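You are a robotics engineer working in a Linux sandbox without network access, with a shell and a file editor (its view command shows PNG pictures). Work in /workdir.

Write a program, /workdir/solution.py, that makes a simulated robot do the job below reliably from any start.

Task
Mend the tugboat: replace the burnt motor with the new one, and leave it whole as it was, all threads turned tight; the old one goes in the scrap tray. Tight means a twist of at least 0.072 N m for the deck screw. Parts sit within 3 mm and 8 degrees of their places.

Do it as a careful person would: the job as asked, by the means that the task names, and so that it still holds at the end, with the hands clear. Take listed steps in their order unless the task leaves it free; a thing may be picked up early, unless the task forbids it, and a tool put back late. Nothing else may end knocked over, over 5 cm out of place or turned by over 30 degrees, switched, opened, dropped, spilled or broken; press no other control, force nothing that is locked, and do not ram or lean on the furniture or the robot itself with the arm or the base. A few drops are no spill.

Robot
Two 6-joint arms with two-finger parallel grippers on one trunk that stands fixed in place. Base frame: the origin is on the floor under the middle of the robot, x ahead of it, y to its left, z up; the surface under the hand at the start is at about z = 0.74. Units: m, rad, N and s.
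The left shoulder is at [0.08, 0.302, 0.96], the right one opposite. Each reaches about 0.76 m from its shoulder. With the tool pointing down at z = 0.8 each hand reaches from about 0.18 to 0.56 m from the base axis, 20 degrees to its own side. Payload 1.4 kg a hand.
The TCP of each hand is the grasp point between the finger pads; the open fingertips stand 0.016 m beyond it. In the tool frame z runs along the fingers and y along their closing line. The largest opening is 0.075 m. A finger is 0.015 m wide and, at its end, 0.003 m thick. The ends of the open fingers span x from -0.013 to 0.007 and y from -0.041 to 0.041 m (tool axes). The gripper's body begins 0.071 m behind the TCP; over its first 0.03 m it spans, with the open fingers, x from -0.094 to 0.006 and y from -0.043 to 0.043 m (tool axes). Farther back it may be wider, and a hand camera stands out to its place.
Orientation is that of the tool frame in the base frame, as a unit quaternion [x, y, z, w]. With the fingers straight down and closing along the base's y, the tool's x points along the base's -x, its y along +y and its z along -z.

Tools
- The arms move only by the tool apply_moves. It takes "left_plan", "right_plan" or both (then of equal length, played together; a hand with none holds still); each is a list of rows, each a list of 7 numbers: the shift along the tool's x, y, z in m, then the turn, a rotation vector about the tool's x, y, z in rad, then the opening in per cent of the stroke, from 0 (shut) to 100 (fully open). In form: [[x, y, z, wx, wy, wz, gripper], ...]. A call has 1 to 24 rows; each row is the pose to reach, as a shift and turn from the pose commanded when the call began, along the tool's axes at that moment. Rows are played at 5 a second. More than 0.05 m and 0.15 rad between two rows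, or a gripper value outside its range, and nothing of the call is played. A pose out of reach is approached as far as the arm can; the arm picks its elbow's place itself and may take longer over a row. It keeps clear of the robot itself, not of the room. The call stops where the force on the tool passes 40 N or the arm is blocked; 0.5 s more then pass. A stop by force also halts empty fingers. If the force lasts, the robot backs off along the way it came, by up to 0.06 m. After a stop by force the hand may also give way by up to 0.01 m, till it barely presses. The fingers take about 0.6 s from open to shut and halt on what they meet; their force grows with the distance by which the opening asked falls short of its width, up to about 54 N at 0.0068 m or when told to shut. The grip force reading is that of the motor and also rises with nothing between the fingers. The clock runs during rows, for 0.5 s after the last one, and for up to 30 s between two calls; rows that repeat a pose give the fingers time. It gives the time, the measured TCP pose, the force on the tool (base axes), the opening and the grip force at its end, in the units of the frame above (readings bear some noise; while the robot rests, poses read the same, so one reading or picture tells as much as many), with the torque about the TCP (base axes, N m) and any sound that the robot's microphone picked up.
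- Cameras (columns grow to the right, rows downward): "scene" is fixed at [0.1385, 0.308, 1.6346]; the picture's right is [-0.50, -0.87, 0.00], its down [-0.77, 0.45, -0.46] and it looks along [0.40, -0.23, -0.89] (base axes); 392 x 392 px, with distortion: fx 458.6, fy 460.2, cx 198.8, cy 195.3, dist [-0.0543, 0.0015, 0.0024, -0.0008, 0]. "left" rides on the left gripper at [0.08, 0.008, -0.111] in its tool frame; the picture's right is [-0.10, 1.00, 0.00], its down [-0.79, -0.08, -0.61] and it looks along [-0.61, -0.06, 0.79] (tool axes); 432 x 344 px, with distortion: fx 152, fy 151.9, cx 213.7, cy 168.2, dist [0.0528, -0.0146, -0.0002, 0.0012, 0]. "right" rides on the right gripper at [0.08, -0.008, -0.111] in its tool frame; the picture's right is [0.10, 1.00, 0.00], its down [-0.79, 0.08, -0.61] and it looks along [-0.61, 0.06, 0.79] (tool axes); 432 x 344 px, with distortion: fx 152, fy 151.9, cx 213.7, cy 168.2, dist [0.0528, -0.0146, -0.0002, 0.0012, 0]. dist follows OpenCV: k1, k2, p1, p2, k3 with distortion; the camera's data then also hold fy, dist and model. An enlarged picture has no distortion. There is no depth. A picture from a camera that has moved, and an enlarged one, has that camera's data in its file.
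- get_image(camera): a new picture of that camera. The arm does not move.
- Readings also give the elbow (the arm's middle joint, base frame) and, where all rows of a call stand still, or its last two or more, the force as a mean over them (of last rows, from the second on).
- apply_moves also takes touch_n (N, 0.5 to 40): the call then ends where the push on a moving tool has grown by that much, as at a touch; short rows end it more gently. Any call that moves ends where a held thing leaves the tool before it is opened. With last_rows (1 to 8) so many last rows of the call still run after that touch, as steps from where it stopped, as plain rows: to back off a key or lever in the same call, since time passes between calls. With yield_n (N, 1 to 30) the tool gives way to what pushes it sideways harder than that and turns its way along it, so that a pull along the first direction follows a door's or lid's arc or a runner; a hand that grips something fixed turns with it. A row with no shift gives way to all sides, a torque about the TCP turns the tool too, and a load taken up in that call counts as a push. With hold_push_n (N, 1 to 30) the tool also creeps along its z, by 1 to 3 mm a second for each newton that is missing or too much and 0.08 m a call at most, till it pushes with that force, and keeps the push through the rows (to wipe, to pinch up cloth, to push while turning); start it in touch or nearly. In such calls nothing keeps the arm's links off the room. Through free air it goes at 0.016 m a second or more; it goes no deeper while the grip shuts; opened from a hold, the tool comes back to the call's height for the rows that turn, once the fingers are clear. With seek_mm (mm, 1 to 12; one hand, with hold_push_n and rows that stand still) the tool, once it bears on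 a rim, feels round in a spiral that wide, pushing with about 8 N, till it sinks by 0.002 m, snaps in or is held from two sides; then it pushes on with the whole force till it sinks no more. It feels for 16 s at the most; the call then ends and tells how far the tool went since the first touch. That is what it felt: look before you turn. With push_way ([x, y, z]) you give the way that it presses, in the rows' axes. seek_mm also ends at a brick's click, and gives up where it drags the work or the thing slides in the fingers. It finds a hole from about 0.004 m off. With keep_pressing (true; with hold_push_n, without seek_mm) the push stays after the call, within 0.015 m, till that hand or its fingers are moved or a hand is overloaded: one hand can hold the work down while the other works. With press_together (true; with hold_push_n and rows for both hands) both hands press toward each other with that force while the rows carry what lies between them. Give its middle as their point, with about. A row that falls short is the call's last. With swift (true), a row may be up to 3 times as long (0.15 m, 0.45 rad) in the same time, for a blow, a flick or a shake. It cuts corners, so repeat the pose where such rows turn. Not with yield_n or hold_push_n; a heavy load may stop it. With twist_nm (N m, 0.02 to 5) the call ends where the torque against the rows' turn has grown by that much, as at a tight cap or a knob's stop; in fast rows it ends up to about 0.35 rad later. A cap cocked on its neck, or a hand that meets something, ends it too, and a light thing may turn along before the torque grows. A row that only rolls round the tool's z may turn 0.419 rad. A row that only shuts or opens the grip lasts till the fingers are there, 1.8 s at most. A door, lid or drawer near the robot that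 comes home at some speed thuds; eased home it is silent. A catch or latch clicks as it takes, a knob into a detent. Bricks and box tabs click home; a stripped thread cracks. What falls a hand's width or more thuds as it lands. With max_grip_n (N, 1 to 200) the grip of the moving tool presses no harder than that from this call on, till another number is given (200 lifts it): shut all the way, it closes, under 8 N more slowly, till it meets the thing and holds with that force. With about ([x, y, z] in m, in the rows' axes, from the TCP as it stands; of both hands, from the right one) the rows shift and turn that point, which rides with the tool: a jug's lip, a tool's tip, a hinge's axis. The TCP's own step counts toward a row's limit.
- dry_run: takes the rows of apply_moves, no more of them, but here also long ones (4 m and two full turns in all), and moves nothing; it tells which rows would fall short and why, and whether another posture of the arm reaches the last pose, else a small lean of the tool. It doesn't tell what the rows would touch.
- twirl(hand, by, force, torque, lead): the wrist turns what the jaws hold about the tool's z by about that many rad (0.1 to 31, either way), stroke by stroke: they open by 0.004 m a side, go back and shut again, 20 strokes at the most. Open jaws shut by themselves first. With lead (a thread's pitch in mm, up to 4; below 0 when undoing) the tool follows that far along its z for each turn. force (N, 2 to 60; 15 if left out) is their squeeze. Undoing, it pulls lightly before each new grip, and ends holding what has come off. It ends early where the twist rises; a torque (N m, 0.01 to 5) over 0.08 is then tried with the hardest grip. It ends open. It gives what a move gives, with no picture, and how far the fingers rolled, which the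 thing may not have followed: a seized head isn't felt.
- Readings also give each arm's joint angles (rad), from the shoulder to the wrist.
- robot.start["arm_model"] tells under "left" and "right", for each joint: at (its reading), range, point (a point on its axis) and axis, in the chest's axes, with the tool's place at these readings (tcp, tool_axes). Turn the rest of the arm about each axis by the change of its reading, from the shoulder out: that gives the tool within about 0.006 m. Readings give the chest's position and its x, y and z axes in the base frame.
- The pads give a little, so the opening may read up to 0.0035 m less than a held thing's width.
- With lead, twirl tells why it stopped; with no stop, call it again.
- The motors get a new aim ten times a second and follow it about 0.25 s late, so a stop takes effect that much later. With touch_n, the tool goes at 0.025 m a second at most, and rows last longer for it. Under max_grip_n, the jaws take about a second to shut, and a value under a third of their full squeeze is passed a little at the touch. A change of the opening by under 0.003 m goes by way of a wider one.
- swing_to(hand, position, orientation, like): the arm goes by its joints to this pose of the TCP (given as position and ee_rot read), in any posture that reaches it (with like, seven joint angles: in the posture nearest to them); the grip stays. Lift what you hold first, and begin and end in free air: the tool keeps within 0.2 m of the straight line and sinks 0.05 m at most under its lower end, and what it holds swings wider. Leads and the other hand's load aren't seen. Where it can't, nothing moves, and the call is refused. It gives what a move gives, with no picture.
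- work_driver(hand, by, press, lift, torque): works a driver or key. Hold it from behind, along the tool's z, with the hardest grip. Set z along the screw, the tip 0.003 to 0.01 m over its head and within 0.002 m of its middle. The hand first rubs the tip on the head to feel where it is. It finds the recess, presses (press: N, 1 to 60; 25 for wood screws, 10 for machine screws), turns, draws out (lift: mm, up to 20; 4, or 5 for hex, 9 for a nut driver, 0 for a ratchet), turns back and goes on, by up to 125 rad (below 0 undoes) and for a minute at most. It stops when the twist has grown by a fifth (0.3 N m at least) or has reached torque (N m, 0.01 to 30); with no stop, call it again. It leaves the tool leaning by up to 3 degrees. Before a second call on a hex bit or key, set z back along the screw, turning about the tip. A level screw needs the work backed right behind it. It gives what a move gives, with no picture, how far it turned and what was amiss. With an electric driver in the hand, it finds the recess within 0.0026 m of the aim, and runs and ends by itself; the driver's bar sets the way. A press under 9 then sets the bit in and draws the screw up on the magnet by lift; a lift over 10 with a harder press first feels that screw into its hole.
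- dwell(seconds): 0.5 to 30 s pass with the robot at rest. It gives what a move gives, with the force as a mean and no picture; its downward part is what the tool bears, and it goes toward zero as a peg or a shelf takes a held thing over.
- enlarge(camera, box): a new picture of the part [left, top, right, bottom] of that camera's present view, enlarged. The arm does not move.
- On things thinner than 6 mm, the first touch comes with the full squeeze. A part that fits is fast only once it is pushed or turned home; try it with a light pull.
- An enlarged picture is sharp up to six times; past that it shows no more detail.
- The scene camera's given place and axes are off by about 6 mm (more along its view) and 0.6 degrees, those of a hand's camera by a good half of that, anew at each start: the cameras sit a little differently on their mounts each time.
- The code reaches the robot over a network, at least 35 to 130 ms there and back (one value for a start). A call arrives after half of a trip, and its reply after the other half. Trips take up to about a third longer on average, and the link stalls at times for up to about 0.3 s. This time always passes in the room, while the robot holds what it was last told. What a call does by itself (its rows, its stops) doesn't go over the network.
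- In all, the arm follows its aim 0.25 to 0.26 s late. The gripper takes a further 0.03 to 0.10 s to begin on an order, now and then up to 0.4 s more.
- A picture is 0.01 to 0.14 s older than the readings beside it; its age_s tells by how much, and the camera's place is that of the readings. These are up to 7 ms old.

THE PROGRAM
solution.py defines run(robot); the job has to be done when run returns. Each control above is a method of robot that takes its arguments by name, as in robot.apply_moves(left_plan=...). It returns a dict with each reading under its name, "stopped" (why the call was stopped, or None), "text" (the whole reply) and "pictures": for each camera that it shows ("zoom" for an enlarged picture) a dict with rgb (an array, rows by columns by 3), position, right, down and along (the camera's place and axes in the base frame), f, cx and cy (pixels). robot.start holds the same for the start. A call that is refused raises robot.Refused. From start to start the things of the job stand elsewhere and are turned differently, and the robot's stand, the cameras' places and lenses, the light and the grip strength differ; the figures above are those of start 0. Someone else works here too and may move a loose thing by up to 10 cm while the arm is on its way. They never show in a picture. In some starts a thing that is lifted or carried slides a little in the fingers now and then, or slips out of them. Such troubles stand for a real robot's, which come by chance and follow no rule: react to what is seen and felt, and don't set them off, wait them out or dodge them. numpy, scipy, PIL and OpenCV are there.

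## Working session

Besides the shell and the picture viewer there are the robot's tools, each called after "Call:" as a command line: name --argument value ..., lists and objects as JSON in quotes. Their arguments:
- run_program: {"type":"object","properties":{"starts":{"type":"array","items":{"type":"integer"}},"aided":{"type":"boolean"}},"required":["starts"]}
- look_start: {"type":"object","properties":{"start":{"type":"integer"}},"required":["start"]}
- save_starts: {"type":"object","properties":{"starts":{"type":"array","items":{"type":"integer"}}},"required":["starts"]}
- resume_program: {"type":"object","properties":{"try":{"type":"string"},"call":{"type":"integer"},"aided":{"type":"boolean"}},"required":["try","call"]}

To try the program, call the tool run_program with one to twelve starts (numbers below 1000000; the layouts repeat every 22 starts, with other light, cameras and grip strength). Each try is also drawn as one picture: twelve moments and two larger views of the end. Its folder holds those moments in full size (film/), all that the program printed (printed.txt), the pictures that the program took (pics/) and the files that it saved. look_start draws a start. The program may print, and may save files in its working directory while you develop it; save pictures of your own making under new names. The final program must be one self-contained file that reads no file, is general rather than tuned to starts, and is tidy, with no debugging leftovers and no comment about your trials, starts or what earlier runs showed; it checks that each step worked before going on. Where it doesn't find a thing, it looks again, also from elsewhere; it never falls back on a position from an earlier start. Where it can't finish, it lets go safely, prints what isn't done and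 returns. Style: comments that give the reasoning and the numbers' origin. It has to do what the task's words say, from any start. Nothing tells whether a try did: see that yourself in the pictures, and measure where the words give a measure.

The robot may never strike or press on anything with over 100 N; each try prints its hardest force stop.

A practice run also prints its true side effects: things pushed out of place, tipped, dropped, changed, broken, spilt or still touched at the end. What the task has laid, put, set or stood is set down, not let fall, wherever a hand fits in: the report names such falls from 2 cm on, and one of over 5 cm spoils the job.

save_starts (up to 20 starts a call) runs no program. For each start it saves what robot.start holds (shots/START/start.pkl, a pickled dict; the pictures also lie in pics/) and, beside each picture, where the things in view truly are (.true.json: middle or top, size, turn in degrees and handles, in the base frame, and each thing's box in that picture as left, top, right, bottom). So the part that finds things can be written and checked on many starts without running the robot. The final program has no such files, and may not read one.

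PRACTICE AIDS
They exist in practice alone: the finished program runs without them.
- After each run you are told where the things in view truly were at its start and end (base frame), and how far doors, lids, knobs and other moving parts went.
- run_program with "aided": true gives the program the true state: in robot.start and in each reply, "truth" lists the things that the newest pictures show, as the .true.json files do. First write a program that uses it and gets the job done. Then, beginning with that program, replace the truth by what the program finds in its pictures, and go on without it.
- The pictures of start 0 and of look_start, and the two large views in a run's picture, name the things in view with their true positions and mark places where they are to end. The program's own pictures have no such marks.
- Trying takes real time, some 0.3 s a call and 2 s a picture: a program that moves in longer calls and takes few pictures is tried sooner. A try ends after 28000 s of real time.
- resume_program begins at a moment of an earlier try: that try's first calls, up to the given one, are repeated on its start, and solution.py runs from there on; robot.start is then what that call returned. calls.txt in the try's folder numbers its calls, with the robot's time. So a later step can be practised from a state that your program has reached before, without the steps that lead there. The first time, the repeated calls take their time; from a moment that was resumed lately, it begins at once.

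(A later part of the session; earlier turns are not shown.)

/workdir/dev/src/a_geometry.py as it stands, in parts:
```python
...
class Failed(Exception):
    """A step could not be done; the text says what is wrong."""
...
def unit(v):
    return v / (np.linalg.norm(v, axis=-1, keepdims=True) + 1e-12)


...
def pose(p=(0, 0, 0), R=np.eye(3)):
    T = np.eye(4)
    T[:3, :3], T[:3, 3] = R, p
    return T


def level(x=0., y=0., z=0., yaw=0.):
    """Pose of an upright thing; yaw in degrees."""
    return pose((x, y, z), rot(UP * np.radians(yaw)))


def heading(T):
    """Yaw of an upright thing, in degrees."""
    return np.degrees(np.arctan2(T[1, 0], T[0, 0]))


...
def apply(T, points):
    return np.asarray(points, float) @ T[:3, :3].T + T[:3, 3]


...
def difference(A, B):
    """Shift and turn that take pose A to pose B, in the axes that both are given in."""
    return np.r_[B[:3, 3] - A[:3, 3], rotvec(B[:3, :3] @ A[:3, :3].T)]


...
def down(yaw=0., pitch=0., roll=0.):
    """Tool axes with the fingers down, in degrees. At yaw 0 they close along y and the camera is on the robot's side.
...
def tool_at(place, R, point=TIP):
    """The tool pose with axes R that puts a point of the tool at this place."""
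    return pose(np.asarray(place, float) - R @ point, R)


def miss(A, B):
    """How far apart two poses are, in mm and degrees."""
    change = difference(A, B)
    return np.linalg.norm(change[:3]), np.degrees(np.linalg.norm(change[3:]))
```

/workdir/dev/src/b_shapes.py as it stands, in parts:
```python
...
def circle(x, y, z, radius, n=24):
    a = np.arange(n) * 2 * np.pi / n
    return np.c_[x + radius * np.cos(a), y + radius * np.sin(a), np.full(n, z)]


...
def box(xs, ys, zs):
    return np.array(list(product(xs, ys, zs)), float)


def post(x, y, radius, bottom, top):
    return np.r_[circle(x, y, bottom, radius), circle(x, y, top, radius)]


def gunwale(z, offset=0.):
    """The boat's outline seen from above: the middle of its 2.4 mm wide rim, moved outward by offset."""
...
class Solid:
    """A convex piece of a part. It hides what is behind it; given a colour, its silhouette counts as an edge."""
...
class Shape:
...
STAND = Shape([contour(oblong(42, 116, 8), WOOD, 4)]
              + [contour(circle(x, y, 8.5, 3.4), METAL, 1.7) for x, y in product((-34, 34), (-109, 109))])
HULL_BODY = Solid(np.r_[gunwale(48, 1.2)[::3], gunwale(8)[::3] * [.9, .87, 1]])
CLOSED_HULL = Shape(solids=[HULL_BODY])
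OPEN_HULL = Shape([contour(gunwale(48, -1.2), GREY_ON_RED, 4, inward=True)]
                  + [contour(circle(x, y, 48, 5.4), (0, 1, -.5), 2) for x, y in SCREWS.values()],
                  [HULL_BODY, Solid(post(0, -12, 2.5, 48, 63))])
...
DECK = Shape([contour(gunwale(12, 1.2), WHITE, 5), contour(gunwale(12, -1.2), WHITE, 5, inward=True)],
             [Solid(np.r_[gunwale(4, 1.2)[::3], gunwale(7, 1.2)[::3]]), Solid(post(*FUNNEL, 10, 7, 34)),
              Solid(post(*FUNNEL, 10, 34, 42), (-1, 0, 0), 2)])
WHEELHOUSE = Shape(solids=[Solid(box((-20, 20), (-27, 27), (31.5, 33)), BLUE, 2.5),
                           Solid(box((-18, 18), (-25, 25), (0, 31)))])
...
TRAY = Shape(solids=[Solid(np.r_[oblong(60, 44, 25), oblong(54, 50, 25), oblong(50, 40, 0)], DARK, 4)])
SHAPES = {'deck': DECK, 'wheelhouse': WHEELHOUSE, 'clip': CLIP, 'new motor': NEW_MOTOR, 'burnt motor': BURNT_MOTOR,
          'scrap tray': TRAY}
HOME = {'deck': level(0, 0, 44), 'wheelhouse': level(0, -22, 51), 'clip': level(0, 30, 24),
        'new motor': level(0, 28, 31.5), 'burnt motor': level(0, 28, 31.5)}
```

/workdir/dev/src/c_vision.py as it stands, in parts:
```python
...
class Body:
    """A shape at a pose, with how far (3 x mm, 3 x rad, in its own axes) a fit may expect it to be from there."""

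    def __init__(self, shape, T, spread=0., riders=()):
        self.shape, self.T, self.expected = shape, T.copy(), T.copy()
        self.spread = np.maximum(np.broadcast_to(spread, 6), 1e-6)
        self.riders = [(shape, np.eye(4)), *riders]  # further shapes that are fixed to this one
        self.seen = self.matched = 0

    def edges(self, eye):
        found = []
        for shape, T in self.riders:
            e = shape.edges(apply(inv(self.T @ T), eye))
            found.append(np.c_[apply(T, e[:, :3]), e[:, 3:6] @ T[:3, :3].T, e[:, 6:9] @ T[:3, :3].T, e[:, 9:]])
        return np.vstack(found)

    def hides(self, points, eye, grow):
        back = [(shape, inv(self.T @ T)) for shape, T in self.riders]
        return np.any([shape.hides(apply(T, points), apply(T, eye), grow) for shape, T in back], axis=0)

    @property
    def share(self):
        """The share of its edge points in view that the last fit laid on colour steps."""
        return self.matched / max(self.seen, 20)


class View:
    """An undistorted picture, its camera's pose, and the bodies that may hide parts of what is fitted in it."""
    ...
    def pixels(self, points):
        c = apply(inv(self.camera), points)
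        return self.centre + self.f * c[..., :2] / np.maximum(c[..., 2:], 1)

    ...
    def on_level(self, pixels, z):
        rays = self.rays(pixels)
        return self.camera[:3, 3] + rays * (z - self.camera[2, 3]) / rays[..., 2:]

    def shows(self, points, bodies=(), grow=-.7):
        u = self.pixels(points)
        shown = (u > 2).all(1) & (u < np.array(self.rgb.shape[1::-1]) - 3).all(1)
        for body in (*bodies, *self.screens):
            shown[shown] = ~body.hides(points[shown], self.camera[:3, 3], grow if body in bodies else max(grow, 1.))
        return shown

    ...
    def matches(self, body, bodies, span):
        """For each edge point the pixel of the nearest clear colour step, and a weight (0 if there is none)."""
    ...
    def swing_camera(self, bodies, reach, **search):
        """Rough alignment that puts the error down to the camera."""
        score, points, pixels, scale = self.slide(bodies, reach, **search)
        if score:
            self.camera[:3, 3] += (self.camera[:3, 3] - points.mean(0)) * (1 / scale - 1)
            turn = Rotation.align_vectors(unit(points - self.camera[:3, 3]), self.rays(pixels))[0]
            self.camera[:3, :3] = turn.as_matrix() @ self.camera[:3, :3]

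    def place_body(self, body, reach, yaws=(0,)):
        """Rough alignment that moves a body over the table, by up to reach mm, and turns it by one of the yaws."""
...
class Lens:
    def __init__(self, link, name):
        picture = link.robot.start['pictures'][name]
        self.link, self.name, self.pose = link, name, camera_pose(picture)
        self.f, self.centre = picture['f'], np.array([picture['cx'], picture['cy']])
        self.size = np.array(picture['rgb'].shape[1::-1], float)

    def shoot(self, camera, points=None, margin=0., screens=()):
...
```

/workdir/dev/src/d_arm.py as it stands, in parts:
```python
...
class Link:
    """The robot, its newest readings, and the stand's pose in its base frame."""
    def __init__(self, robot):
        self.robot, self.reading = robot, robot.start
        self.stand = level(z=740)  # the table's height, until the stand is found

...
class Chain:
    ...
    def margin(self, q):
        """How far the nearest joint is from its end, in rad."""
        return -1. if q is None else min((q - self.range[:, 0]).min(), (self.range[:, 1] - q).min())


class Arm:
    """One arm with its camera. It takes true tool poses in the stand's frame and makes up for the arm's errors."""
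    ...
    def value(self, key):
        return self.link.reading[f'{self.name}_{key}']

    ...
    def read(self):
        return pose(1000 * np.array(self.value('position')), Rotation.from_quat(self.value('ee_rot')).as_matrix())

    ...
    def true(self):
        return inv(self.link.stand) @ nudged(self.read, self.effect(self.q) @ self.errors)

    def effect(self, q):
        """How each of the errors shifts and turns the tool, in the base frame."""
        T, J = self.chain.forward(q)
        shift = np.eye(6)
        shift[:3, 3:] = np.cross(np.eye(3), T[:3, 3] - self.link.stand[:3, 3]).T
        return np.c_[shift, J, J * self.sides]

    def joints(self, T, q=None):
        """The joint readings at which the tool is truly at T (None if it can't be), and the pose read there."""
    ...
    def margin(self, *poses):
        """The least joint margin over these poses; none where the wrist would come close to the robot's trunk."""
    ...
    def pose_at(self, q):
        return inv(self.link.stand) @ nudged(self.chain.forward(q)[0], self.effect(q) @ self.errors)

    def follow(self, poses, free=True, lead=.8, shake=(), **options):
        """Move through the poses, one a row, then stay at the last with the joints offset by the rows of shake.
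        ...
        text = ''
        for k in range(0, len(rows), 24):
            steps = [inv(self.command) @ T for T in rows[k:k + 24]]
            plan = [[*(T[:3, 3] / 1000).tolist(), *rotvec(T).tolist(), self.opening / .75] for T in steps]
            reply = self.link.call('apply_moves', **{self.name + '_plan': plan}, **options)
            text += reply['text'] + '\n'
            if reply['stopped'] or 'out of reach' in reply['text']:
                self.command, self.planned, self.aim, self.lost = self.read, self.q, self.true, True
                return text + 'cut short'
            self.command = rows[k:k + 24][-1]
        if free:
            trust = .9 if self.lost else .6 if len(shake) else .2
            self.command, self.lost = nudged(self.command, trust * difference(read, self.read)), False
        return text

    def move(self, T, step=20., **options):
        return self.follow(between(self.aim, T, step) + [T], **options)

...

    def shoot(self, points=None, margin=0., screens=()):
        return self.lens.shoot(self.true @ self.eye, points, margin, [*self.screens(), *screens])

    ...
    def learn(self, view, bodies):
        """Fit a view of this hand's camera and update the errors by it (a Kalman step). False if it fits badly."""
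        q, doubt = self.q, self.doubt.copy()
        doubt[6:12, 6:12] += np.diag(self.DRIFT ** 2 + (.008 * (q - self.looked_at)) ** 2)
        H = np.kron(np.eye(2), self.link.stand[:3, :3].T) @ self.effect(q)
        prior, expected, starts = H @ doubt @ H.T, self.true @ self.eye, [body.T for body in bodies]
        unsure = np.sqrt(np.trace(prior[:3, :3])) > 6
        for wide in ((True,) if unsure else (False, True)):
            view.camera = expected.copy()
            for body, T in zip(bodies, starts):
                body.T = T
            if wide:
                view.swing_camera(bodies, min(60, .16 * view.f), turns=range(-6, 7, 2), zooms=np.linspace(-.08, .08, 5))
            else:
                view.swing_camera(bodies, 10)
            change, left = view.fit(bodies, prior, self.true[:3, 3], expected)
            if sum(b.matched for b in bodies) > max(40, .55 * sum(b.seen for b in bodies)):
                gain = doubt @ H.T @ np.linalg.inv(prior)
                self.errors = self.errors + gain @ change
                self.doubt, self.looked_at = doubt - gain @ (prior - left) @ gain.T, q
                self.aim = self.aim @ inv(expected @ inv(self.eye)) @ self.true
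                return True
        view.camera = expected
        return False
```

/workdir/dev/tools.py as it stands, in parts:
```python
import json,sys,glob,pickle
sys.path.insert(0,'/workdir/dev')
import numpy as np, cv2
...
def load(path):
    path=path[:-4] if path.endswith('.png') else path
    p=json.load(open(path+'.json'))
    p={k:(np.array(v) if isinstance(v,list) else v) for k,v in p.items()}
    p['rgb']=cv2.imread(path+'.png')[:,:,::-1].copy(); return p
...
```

```bash
cd /workdir/dev/src; cat > e_bench.py <<'E'
# ------------------------------------------------------------------------------------------------------------- bench

class Chart:
    """The table from above, in square cells: which have been seen, and which of those show the bare mat."""
    CELL = 3.
    PLACES = np.stack(np.meshgrid(np.arange(-290, 350, CELL), np.arange(-480, 380, CELL), 0, indexing='ij'), -1)[:, :, 0]

    def __init__(self):
        self.seen, self.bare = np.zeros((2, *self.PLACES.shape[:2]), bool)

    def cells(self, points):
        cells = np.round((points[..., :2] - self.PLACES[0, 0, :2]) / self.CELL).astype(int)
        return tuple(np.moveaxis(cells.clip(0, np.array(self.seen.shape) - 1), -1, 0))

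    def cover(self, corners, grow=0.):
        """The cells under a convex thing, grown by so many mm."""
        outline = cv2.convexHull(np.column_stack(self.cells(corners)[::-1]).astype('i4'))
        cells = cv2.fillConvexPoly(np.zeros(self.seen.shape, 'u1'), outline, 1)
        return self.distance(cells == 0) <= grow

    def distance(self, cells):
        """For each of these cells, how far the nearest other one is, in mm."""
        return self.CELL * cv2.distanceTransform(cells.astype('u1'), cv2.DIST_L2, 5)

    def add(self, view, known):
        """Enter what a view shows between the known bodies. Returns the cells in which it shows something else."""
        places = self.PLACES.reshape(-1, 3)
        shown = view.shows(places + .5 * UP, known, 4).reshape(self.seen.shape)
        shown &= unit(view.camera[:3, 3] - self.PLACES)[..., 2] > .4  # a flatter look smears things too much
        sample = shown & (self.bare | ~self.seen) & (np.linalg.norm(self.PLACES, axis=2) < 300)
        if sample.sum() < 200:
            return np.zeros_like(shown)
        colour = view.sample(view.pixels(self.PLACES))
        tint = colour / (colour.sum(2, keepdims=True) + 1)  # a shadow leaves the tint as it is
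        other = np.linalg.norm(tint - np.median(tint[sample], axis=0), axis=2) > .05
        other = cv2.medianBlur(other.astype('u1'), 3) > 0
        self.seen |= shown
        self.bare[shown] = ~other[shown]
        return shown & other

    def spots(self, cells, width, count):
        """The places where a patch of about this width stands out most from its surroundings."""
        core, round_it = (cv2.GaussianBlur(cells.astype('f4'), (0, 0), width / self.CELL * k) for k in (.3, .8))
        merit = core - 1.5 * round_it
        peaks = (merit == cv2.dilate(merit, np.ones((int(width / self.CELL) | 1,) * 2, 'u1'))) & (merit > .08)
        return self.PLACES[peaks][np.argsort(-merit[peaks])][:count]


class Bench:
    """What is known of the things on the table, how to find them, and how to move among them."""
    RESTS = {'left': ((270, 430, 980), 30), 'right': ((260, -300, 980), 0)}  # base frame; out of the other arm's way
    HULL_PLAY = (1, 1, .2, .002, .002, .015)  # in the stand's chocks
    ON_TABLE = (8, 8, .7, .01, .01, .2)

    def __init__(self, robot):
        self.link = Link(robot)
        self.left, self.right = Arm(self.link, 'left'), Arm(self.link, 'right')
        self.scene, self.chart = Lens(self.link, 'scene'), Chart()
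        self.hull = None  # its pose, once the stand is found
        self.fitted = {'wheelhouse', 'deck', 'clip', 'burnt motor'}
        self.loose = {}  # poses of the things that lie on the table
        self.out = {self.left, self.right}  # arms that are neither at rest nor holding the boat

    def boat(self):
        closed = 'deck' in self.fitted
        parts = sorted(self.fitted & {'deck', 'wheelhouse'} if closed else self.fitted)
        return Body(CLOSED_HULL if closed else OPEN_HULL, self.hull, self.HULL_PLAY,
                    [(SHAPES[name], HOME[name]) for name in parts])

    def known(self, without=()):
        fixed = [] if self.hull is None else [Body(STAND, np.eye(4)), self.boat()]
        return fixed + [Body(SHAPES[name], T) for name, T in self.loose.items() if name not in without]

    def screens(self, camera_arm=None):
        """What of the robot may stand in a camera's way."""
        return [body for arm in (self.left, self.right) if arm is not camera_arm
                for body in (*arm.screens(), arm.limbs())]

    def look(self, arm):
        """Measure the hand's pose against the stand and the boat. Returns whether that worked."""
        stand, boat = self.known()[:2]
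        view = arm.shoot(np.r_[STAND.corners, gunwale(60)], 6 + 2 * arm.unsure, self.screens(arm))
        if arm.learn(view, [stand, boat]):
            self.hull = boat.T
            return True
        return False

    # Moving

    def heights(self, without=()):
        """How high the things on the table may reach, for each cell of the chart."""
        bare, heights = self.chart.bare.copy(), np.zeros(self.chart.bare.shape)
        for body in self.known():
            bare |= self.chart.cover(apply(body.T, body.shape.corners), 15)
        for body in self.known(without):
            for shape, T in body.riders:
                for solid in shape.solids:
                    corners = apply(body.T @ T, solid.corners)
                    heights = np.maximum(heights, corners[:, 2].max() * self.chart.cover(corners, 3))
        # Other things count as tall as the screwdriver's handle; behind the boat they may rise like the leaflet.
        leaflet = 2.7 * self.chart.distance(~bare) * (self.chart.PLACES[..., 0] > 60)
        other = ~bare & (self.chart.seen | (leaflet > 0))
        return np.maximum(heights, cv2.dilate(other * leaflet.clip(34, 280), np.ones((3, 3))))

    def clearance(self, T, points, heights):
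        points = apply(T, points)
        return (points[:, 2] - heights[self.chart.cells(points)]).min()

    def travel(self, arm, goal, opening=None):
        """Go to a pose by the joints, as low as clears everything, so that a part that slips out does not fall far."""
        for other in self.out - {arm}:
            self.rest(other)
        self.out.add(arm)
        self.swing(arm, goal, opening)

    def swing(self, arm, goal, opening=None):
        arm.opening = arm.opening if opening is None else opening
        start, end = arm.planned, arm.joints(goal)[0]
        if arm.chain.margin(end) < 0:
            raise Failed(f'the {arm.name} arm does not reach')
        heights, points = self.heights(), arm.outline()
        needed = min(14, *(self.clearance(T, points, heights) - 2 for T in (arm.aim, goal)))
        s = np.linspace(0, 1, 60)[:, None]
        for lift in (0, .04, .08, .12, .17, .23, .3, .4, .5):  # rad at the shoulder, taken back at the wrist
            path = start + (end - start) * (s if lift == 0 else ((s - .12) / .76).clip(0, 1))
            path += lift * (np.minimum(s, 1 - s) / .18).clip(0, 1) * [0, -1, 0, 1, 0, 0]
            poses = [arm.pose_at(q) for q in path.clip(*(arm.chain.range + [.01, -.01]).T)]
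            if min(self.clearance(T, points, heights) for T in poses) > needed:
                break
        else:
            raise Failed(f'there is no clear way for the {arm.name} hand')
        rows = [arm.aim]
        for T, following in zip(poses, poses[1:]):
            if (np.array(miss(rows[-1], following)) > ((16, 5) if arm.load else (30, 7))).any():
                rows.append(T)
        if 'cut short' in arm.follow(rows[1:] + [goal] * 2) and miss(arm.true, goal)[0] > 30:
            raise Failed(f'the {arm.name} arm was stopped on its way')

    def rest(self, arm):
        place, yaw = self.RESTS[arm.name]
        self.out.discard(arm)
        self.swing(arm, inv(self.link.stand) @ pose(place, down(yaw)))

    # Finding

    def scene_view(self):
        """The table in the scene camera, whose pose is corrected by the stand where that shows."""
        expected, screens = inv(self.link.stand) @ self.scene.pose, self.screens()
        if self.hull is not None and not self.scene.checked:
            bodies = self.known()[:2]
            view = self.scene.shoot(expected, STAND.corners, 40, screens)
            view.swing_camera(bodies, 25 * view.f / np.linalg.norm(expected[:3, 3]))
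            view.fit(bodies, np.diag([6, 6, 6, .01, .01, .01]) ** 2, expected=expected)
            if bodies[0].share > .6:
                expected, self.scene.pose, self.scene.checked = view.camera, self.link.stand @ view.camera, True
        return self.scene.shoot(expected, box((-260, 260), (-400, 300), (0,)), 0, screens)

    def lookout(self, arm, place):
        """A pose from which the hand's camera sees this place just short of the fingertips, from 260 mm above it."""
        way = np.asarray(place, float) - apply(inv(self.link.stand), arm.chain.points[0])[:2]
        for pitch in (25, 15, 35, 5, 45, 55):
            ray = np.r_[unit(way) * np.tan(np.radians(pitch + 15)), -1]
            axes = down(np.degrees(np.arctan2(way[1], way[0])), pitch)
            T = tool_at(np.r_[place, 0] - 260 * ray, axes, arm.eye[:3, 3])
            if arm.margin(T) > .05 and (self.hull is None or self.clearance(T, arm.outline(), self.heights()) > 15):
                return T
        return None

    def views(self):
        """Wide views of the table and the lenses that took them: first those for which no arm has to move."""
        for arm in self.out:
            yield arm.lens, arm.shoot(screens=self.screens(arm))
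        yield self.scene, self.scene_view()
        for arm, place in ((self.left, (-110, 60)), (self.left, (110, 60)),
                           (self.right, (-110, -200)), (self.right, (110, -200))):
            T = self.lookout(arm, place)
            if T is not None:
                self.travel(arm, T)
                if self.hull is not None:
                    self.look(arm)
                yield arm.lens, arm.shoot(screens=self.screens(arm))
        for arm in list(self.out):
            self.rest(arm)
        yield self.scene, self.scene_view()

    def match(self, lens, camera, screens, body, reach, yaws, known):
        """Fit a body that lies within reach mm of its pose. Returns whether it is there."""
        corners = apply(body.T, body.shape.corners)
        if len(yaws) > 9:  # it may be turned any way
            corners = post(*body.T[:2, 3], np.linalg.norm(body.shape.corners[:, :2], axis=1).max(), 0, corners[:, 2].max())
        view = lens.shoot(camera, corners, reach + 4, [*screens, *known])
        view.place_body(body, reach, yaws)
        view.fit([body], spans=(6, 4, 3, 2))
        return body.share > .7 and body.seen > .4 * len(body.edges(camera[:3, 3]))

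    def search(self, body, width, without=()):
        """Try a body on each unexplained patch of about its width, in one view after another."""
        height = body.T[2, 3]
        for lens, view in self.views():
            known = self.known(without)
            for place in self.chart.spots(self.chart.add(view, known), width, 4):
                body.T = level(*view.on_level(view.pixels(place), 10)[:2], height)
                if self.match(lens, view.camera, view.screens, body, 8 + .35 * width, range(0, 360, 8), known):
                    return True
        return False

    def find(self, name):
        self.loose.pop(name, None)
        shape = SHAPES[name]
        body = Body(shape, level(z=-shape.corners[:, 2].min()), self.ON_TABLE)
        if not self.search(body, np.sqrt(np.ptp(shape.corners[:, :2], axis=0).prod())):
            raise Failed(f'the {name} is not to be seen standing on the table')
        self.loose[name] = body.T

    def find_stand(self):
        body = Body(STAND, np.eye(4), self.ON_TABLE,
                    [(CLOSED_HULL, np.eye(4)), (DECK, HOME['deck']), (WHEELHOUSE, HOME['wheelhouse'])])
        if not self.search(body, 130):
            raise Failed('the boat is not to be seen')
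        found = level(*body.T[:2, 3], 0, heading(body.T))
        self.link.stand, self.hull, self.chart = self.link.stand @ found, np.eye(4), Chart()
        for arm in (self.left, self.right):
            arm.aim = inv(found) @ arm.aim

    def survey(self):
        """Chart the table round the stand, looking from more places while over a tenth of it is unseen."""
        near = self.chart.cover(box((-200, 200), (-300, 240), (0,))) & ~self.chart.cover(STAND.corners, 45)
        for _, view in self.views():
            self.chart.add(view, self.known())
            if self.chart.seen[near].mean() > .9:
                break

E
python3 - <<'E'
s=open('d_arm.py').read()
s=s.replace("""        self.stand = level(z=740)  # the table's height, until the stand is found""","""        self.stand = level(480, 100, 740)  # the middle of the table before the robot, until the stand is found""")
s=s.replace('''    def shoot(self, points=None''','''    def limbs(self):
        """Upper arm, forearm, wrist and camera stalk as thick beams."""
        shoulder, elbow = apply(inv(self.link.stand), [self.chain.points[1], 1000 * np.array(self.value('elbow'))])
        wrist, palm, camera = apply(self.true, [(-30, 0, -240), (-44, 0, -120), (70, 0, -120)])
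        beams = ((shoulder, elbow, 50), (elbow, wrist, 55), (wrist, palm, 60), (palm, camera, 40))
        return Body(Shape(solids=[Solid(np.vstack([end + box(*[(-r, r)] * 3) for end in ends])) for *ends, r in beams]),
                    np.eye(4))

    def outline(self, opening=None):
        """Points on the hand and its load that would touch something first, in the tool frame."""
        half = (self.gap if self.load else self.opening if opening is None else opening) / 2
        fingers = [(x, side * (half + thick * k), z) for k in (0, 1) for side in (1, -1) for x, thick, z in (
            (6, 3, 15.5), (-6, 3, 15.5), (6, 5, 3), (-16, 5, 3), (6, 8, -10), (-27, 8, -10), (6, 15, -30),
            (-38, 11, -20), (-49, 15, -30), (-60, 22, -40), (6, 30, -50), (-70, 30, -50))]
        body = box(np.linspace(-100, 12, 5), np.linspace(-50, 50, 5), (-66, -110))
        camera = box((54, 88, 122), (-32, 0, 32), (-88, -152))
        points = np.r_[fingers, body, camera, box((-95, 10), (-50, 50), (-170, -240))]
        return np.r_[points, apply(self.load[1], SHAPES[self.load[0]].corners)] if self.load else points

    def shoot(self, points=None''')
s=s.replace('''    def effect(self, q):''','''    @property
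    def unsure(self):
        """By how many mm the tool's place is in doubt."""
        H = self.effect(self.q)[:3]
        return np.sqrt(np.trace(H @ self.doubt @ H.T))

    def effect(self, q):''')
s=s.replace('''        unsure = np.sqrt(np.trace(prior[:3, :3])) > 6
        for wide in ((True,) if unsure else (False, True)):''','''        for wide in ((True,) if self.unsure > 6 else (False, True)):''')
open('d_arm.py','w').write(s)
s=open('c_vision.py').read()
s=s.replace("        self.size = np.array(picture['rgb'].shape[1::-1], float)\n","        self.size, self.checked = np.array(picture['rgb'].shape[1::-1], float), False\n")
open('c_vision.py','w').write(s)
s=open('b_shapes.py').read()
s=s.replace("""METAL, 1.7) for x, y in product((-34, 34), (-109, 109))])""","""METAL, 1.7) for x, y in product((-34, 34), (-109, 109))],
              [Solid(box((-42, 42), (-116, 116), (0, 8)))])""")
open('b_shapes.py','w').write(s)
E
cat > /workdir/dev/build.sh <<'E'
#!/bin/bash
cd /workdir/dev; cat src/[a-z]_*.py > tug.py; python3 -m pyflakes tug.py 2>/dev/null; awk 'length>120{print "long line " NR}' tug.py
E
chmod +x /workdir/dev/build.sh; /workdir/dev/build.sh
cat > /workdir/dev/offline.py <<'E'
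"""fake robot from a saved start: enlarge is emulated by resampling the start picture"""
import sys,pickle,json; sys.path.insert(0,'/workdir/dev')
import numpy as np, cv2
class Fake:
    def __init__(s,n):
        s.start=pickle.load(open(f'/workdir/shots/{n}/start.pkl','rb')); s.truth={}; s.n=0
        for c in ('scene','left','right'):
            for t in json.load(open(f'/workdir/shots/{n}/pics/000_{c}.true.json'))['things']:
                if 'centre' in t: s.truth[t['name']]=t
    def enlarge(s,camera,box):
        s.n+=1
        p=s.start['pictures'][camera]; h,w=p['rgb'].shape[:2]; k=w/(box[2]-box[0])
        K=np.array([[p['f'],0,p['cx']],[0,p['fy'],p['cy']],[0,0,1]]); N=np.array([[p['f']*k,0,(p['cx']-box[0])*k],[0,p['f']*k,(p['cy']-box[1])*k],[0,0,1]])
        m=cv2.initUndistortRectifyMap(K,p['dist'],None,N,(w,h),cv2.CV_32FC1)
        return {'pictures':{'zoom':dict(rgb=cv2.remap(p['rgb'],*m,cv2.INTER_CUBIC),f=N[0,0],cx=N[0,2],cy=N[1,2])}}
E
cat > /workdir/dev/dbg.py <<'E'
import sys; sys.path.insert(0,'/workdir/dev')
import tug, numpy as np, cv2, pickle, time, copy
from tug import *
np.set_printoptions(precision=1, suppress=True, linewidth=170)
def draw(v,bodies,s=2,text=''):
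    im=cv2.resize(v.rgb,None,fx=s,fy=s,interpolation=cv2.INTER_CUBIC)
    for b in bodies:
        P,goal,n,w=v.matches(b,bodies,2); u=v.pixels(apply(b.T,P))
        for x,g in zip(u,(w>0)&(np.abs(((goal-u)*n).sum(1))<1.5)):
            cv2.circle(im,tuple(int(round(16*((a+.5)*s-.5))) for a in x),14,(0,255,255) if g else (255,0,0),-1,cv2.LINE_AA,4)
    cv2.putText(im,text,(4,im.shape[0]-6),0,.5,(255,0,255),1,cv2.LINE_AA)
    return im
def fmt(e): return '(%.1f %.1f %.1f | %.1f %.1f %.1f)'%(*e[:3],*np.degrees(e[3:]))
def fT(T): return fmt(difference(np.eye(4),T))
def tile(ims,cols):
    h=max(i.shape[0] for i in ims);w=max(i.shape[1] for i in ims);rows=(len(ims)+cols-1)//cols
    W=np.zeros((h*rows,w*cols,3),np.uint8)
    for k,i in enumerate(ims): W[h*(k//cols):h*(k//cols)+i.shape[0],w*(k%cols):w*(k%cols)+i.shape[1]]=i
    return W
def save(im,name='/workdir/dev/a.png'): cv2.imwrite(name,np.ascontiguousarray(im[:,:,::-1]))
E
cd /workdir/dev; cat > t.py <<'E'
from dbg import *
from offline import Fake
ims=[]
of=View.fit
def fit(v,bodies,*a,**k):
    r=of(v,bodies,*a,**k); ims.append(draw(v,bodies,1,f'{S} '+' '.join(f'{b.matched}/{b.seen}' for b in bodies))); return r
View.fit=fit
Bench.views=lambda s: iter([(s.scene,s.scene_view())])
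for S in range(22):
    f=Fake(S); b=Bench(f); t=time.time()
    try:
        b.find_stand()
        print(S,'stand',b.link.stand[:2,3]-1000*np.array(f.truth['tugboat hull']['centre'][:2]),round(heading(b.link.stand),1),f.n,round(time.time()-t,1))
    except Failed as e: print(S,e,f.n)
save(tile(ims[:24],6))
E
python3 t.py
```

```text
long line 747
long line 931
0 stand [1.1 8.1] 0.2 2 1.8
1 the boat is not to be seen 5
2 the boat is not to be seen 4
3 stand [-4.6 -0.2] 0.7 3 2.8
4 the boat is not to be seen 5
5 stand [-2.   5.3] -0.6 4 3.7
6 the boat is not to be seen 5
7 stand [13.7 -1.7] -0.0 3 2.9
8 the boat is not to be seen 5
9 stand [1.6 1. ] -0.2 3 2.6
10 stand [-2.5  8.8] -0.1 4 4.1
11 stand [ 2.9 10.3] 0.7 3 2.7
12 stand [3.9 0.5] -0.1 3 2.4
13 stand [  4.3 -16.1] -0.4 2 1.3
14 stand [ 2.  -3.1] -0.1 3 2.6
15 stand [-1.8  0.3] -0.7 2 1.5
16 the boat is not to be seen 5
17 stand [-11.7   4.8] 0.2 2 1.2
18 stand [-5.7 -2.1] 0.1 4 3.7
19 stand [-0.6  4.6] -0.1 2 1.4
20 stand [-7.2  4.7] 1.2 3 3.1
21 stand [-8.4  6.6] -0.9 2 1.7
```

```bash
cd /workdir/dev; cat > t.py <<'E'
from dbg import *
from offline import Fake
ims=[]
of=View.fit
def fit(v,bodies,*a,**k):
    r=of(v,bodies,*a,**k); ims.append(draw(v,bodies,1,f'{S} '+' '.join(f'{b.matched}/{b.seen}' for b in bodies))[::1,::1]); return r
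View.fit=fit
os_=Chart.spots
def spots(s,cells,w,n):
    r=os_(s,cells,w,n); im=np.dstack([cells*255,s.seen*100,s.seen*100]).astype('u1')
    for k,p in enumerate(r): cv2.putText(im,str(k),tuple(int(x) for x in s.cells(p)[::-1]),0,.5,(0,255,0),1)
    ims.append(im); return r
Chart.spots=spots
Bench.views=lambda s: iter([(s.scene,s.scene_view())])
for S in (1,4,6,16):
    f=Fake(S); b=Bench(f); t=time.time()
    try:
        b.find_stand()
        print(S,'stand',b.link.stand[:2,3]-1000*np.array(f.truth['tugboat hull']['centre'][:2]),round(heading(b.link.stand),1),f.n,round(time.time()-t,1))
    except Failed as e: print(S,e,f.n)
save(tile(ims[:24],5))
E
python3 t.py
```

```text
1 the boat is not to be seen 5
4 the boat is not to be seen 5
6 the boat is not to be seen 5
16 the boat is not to be seen 5
```

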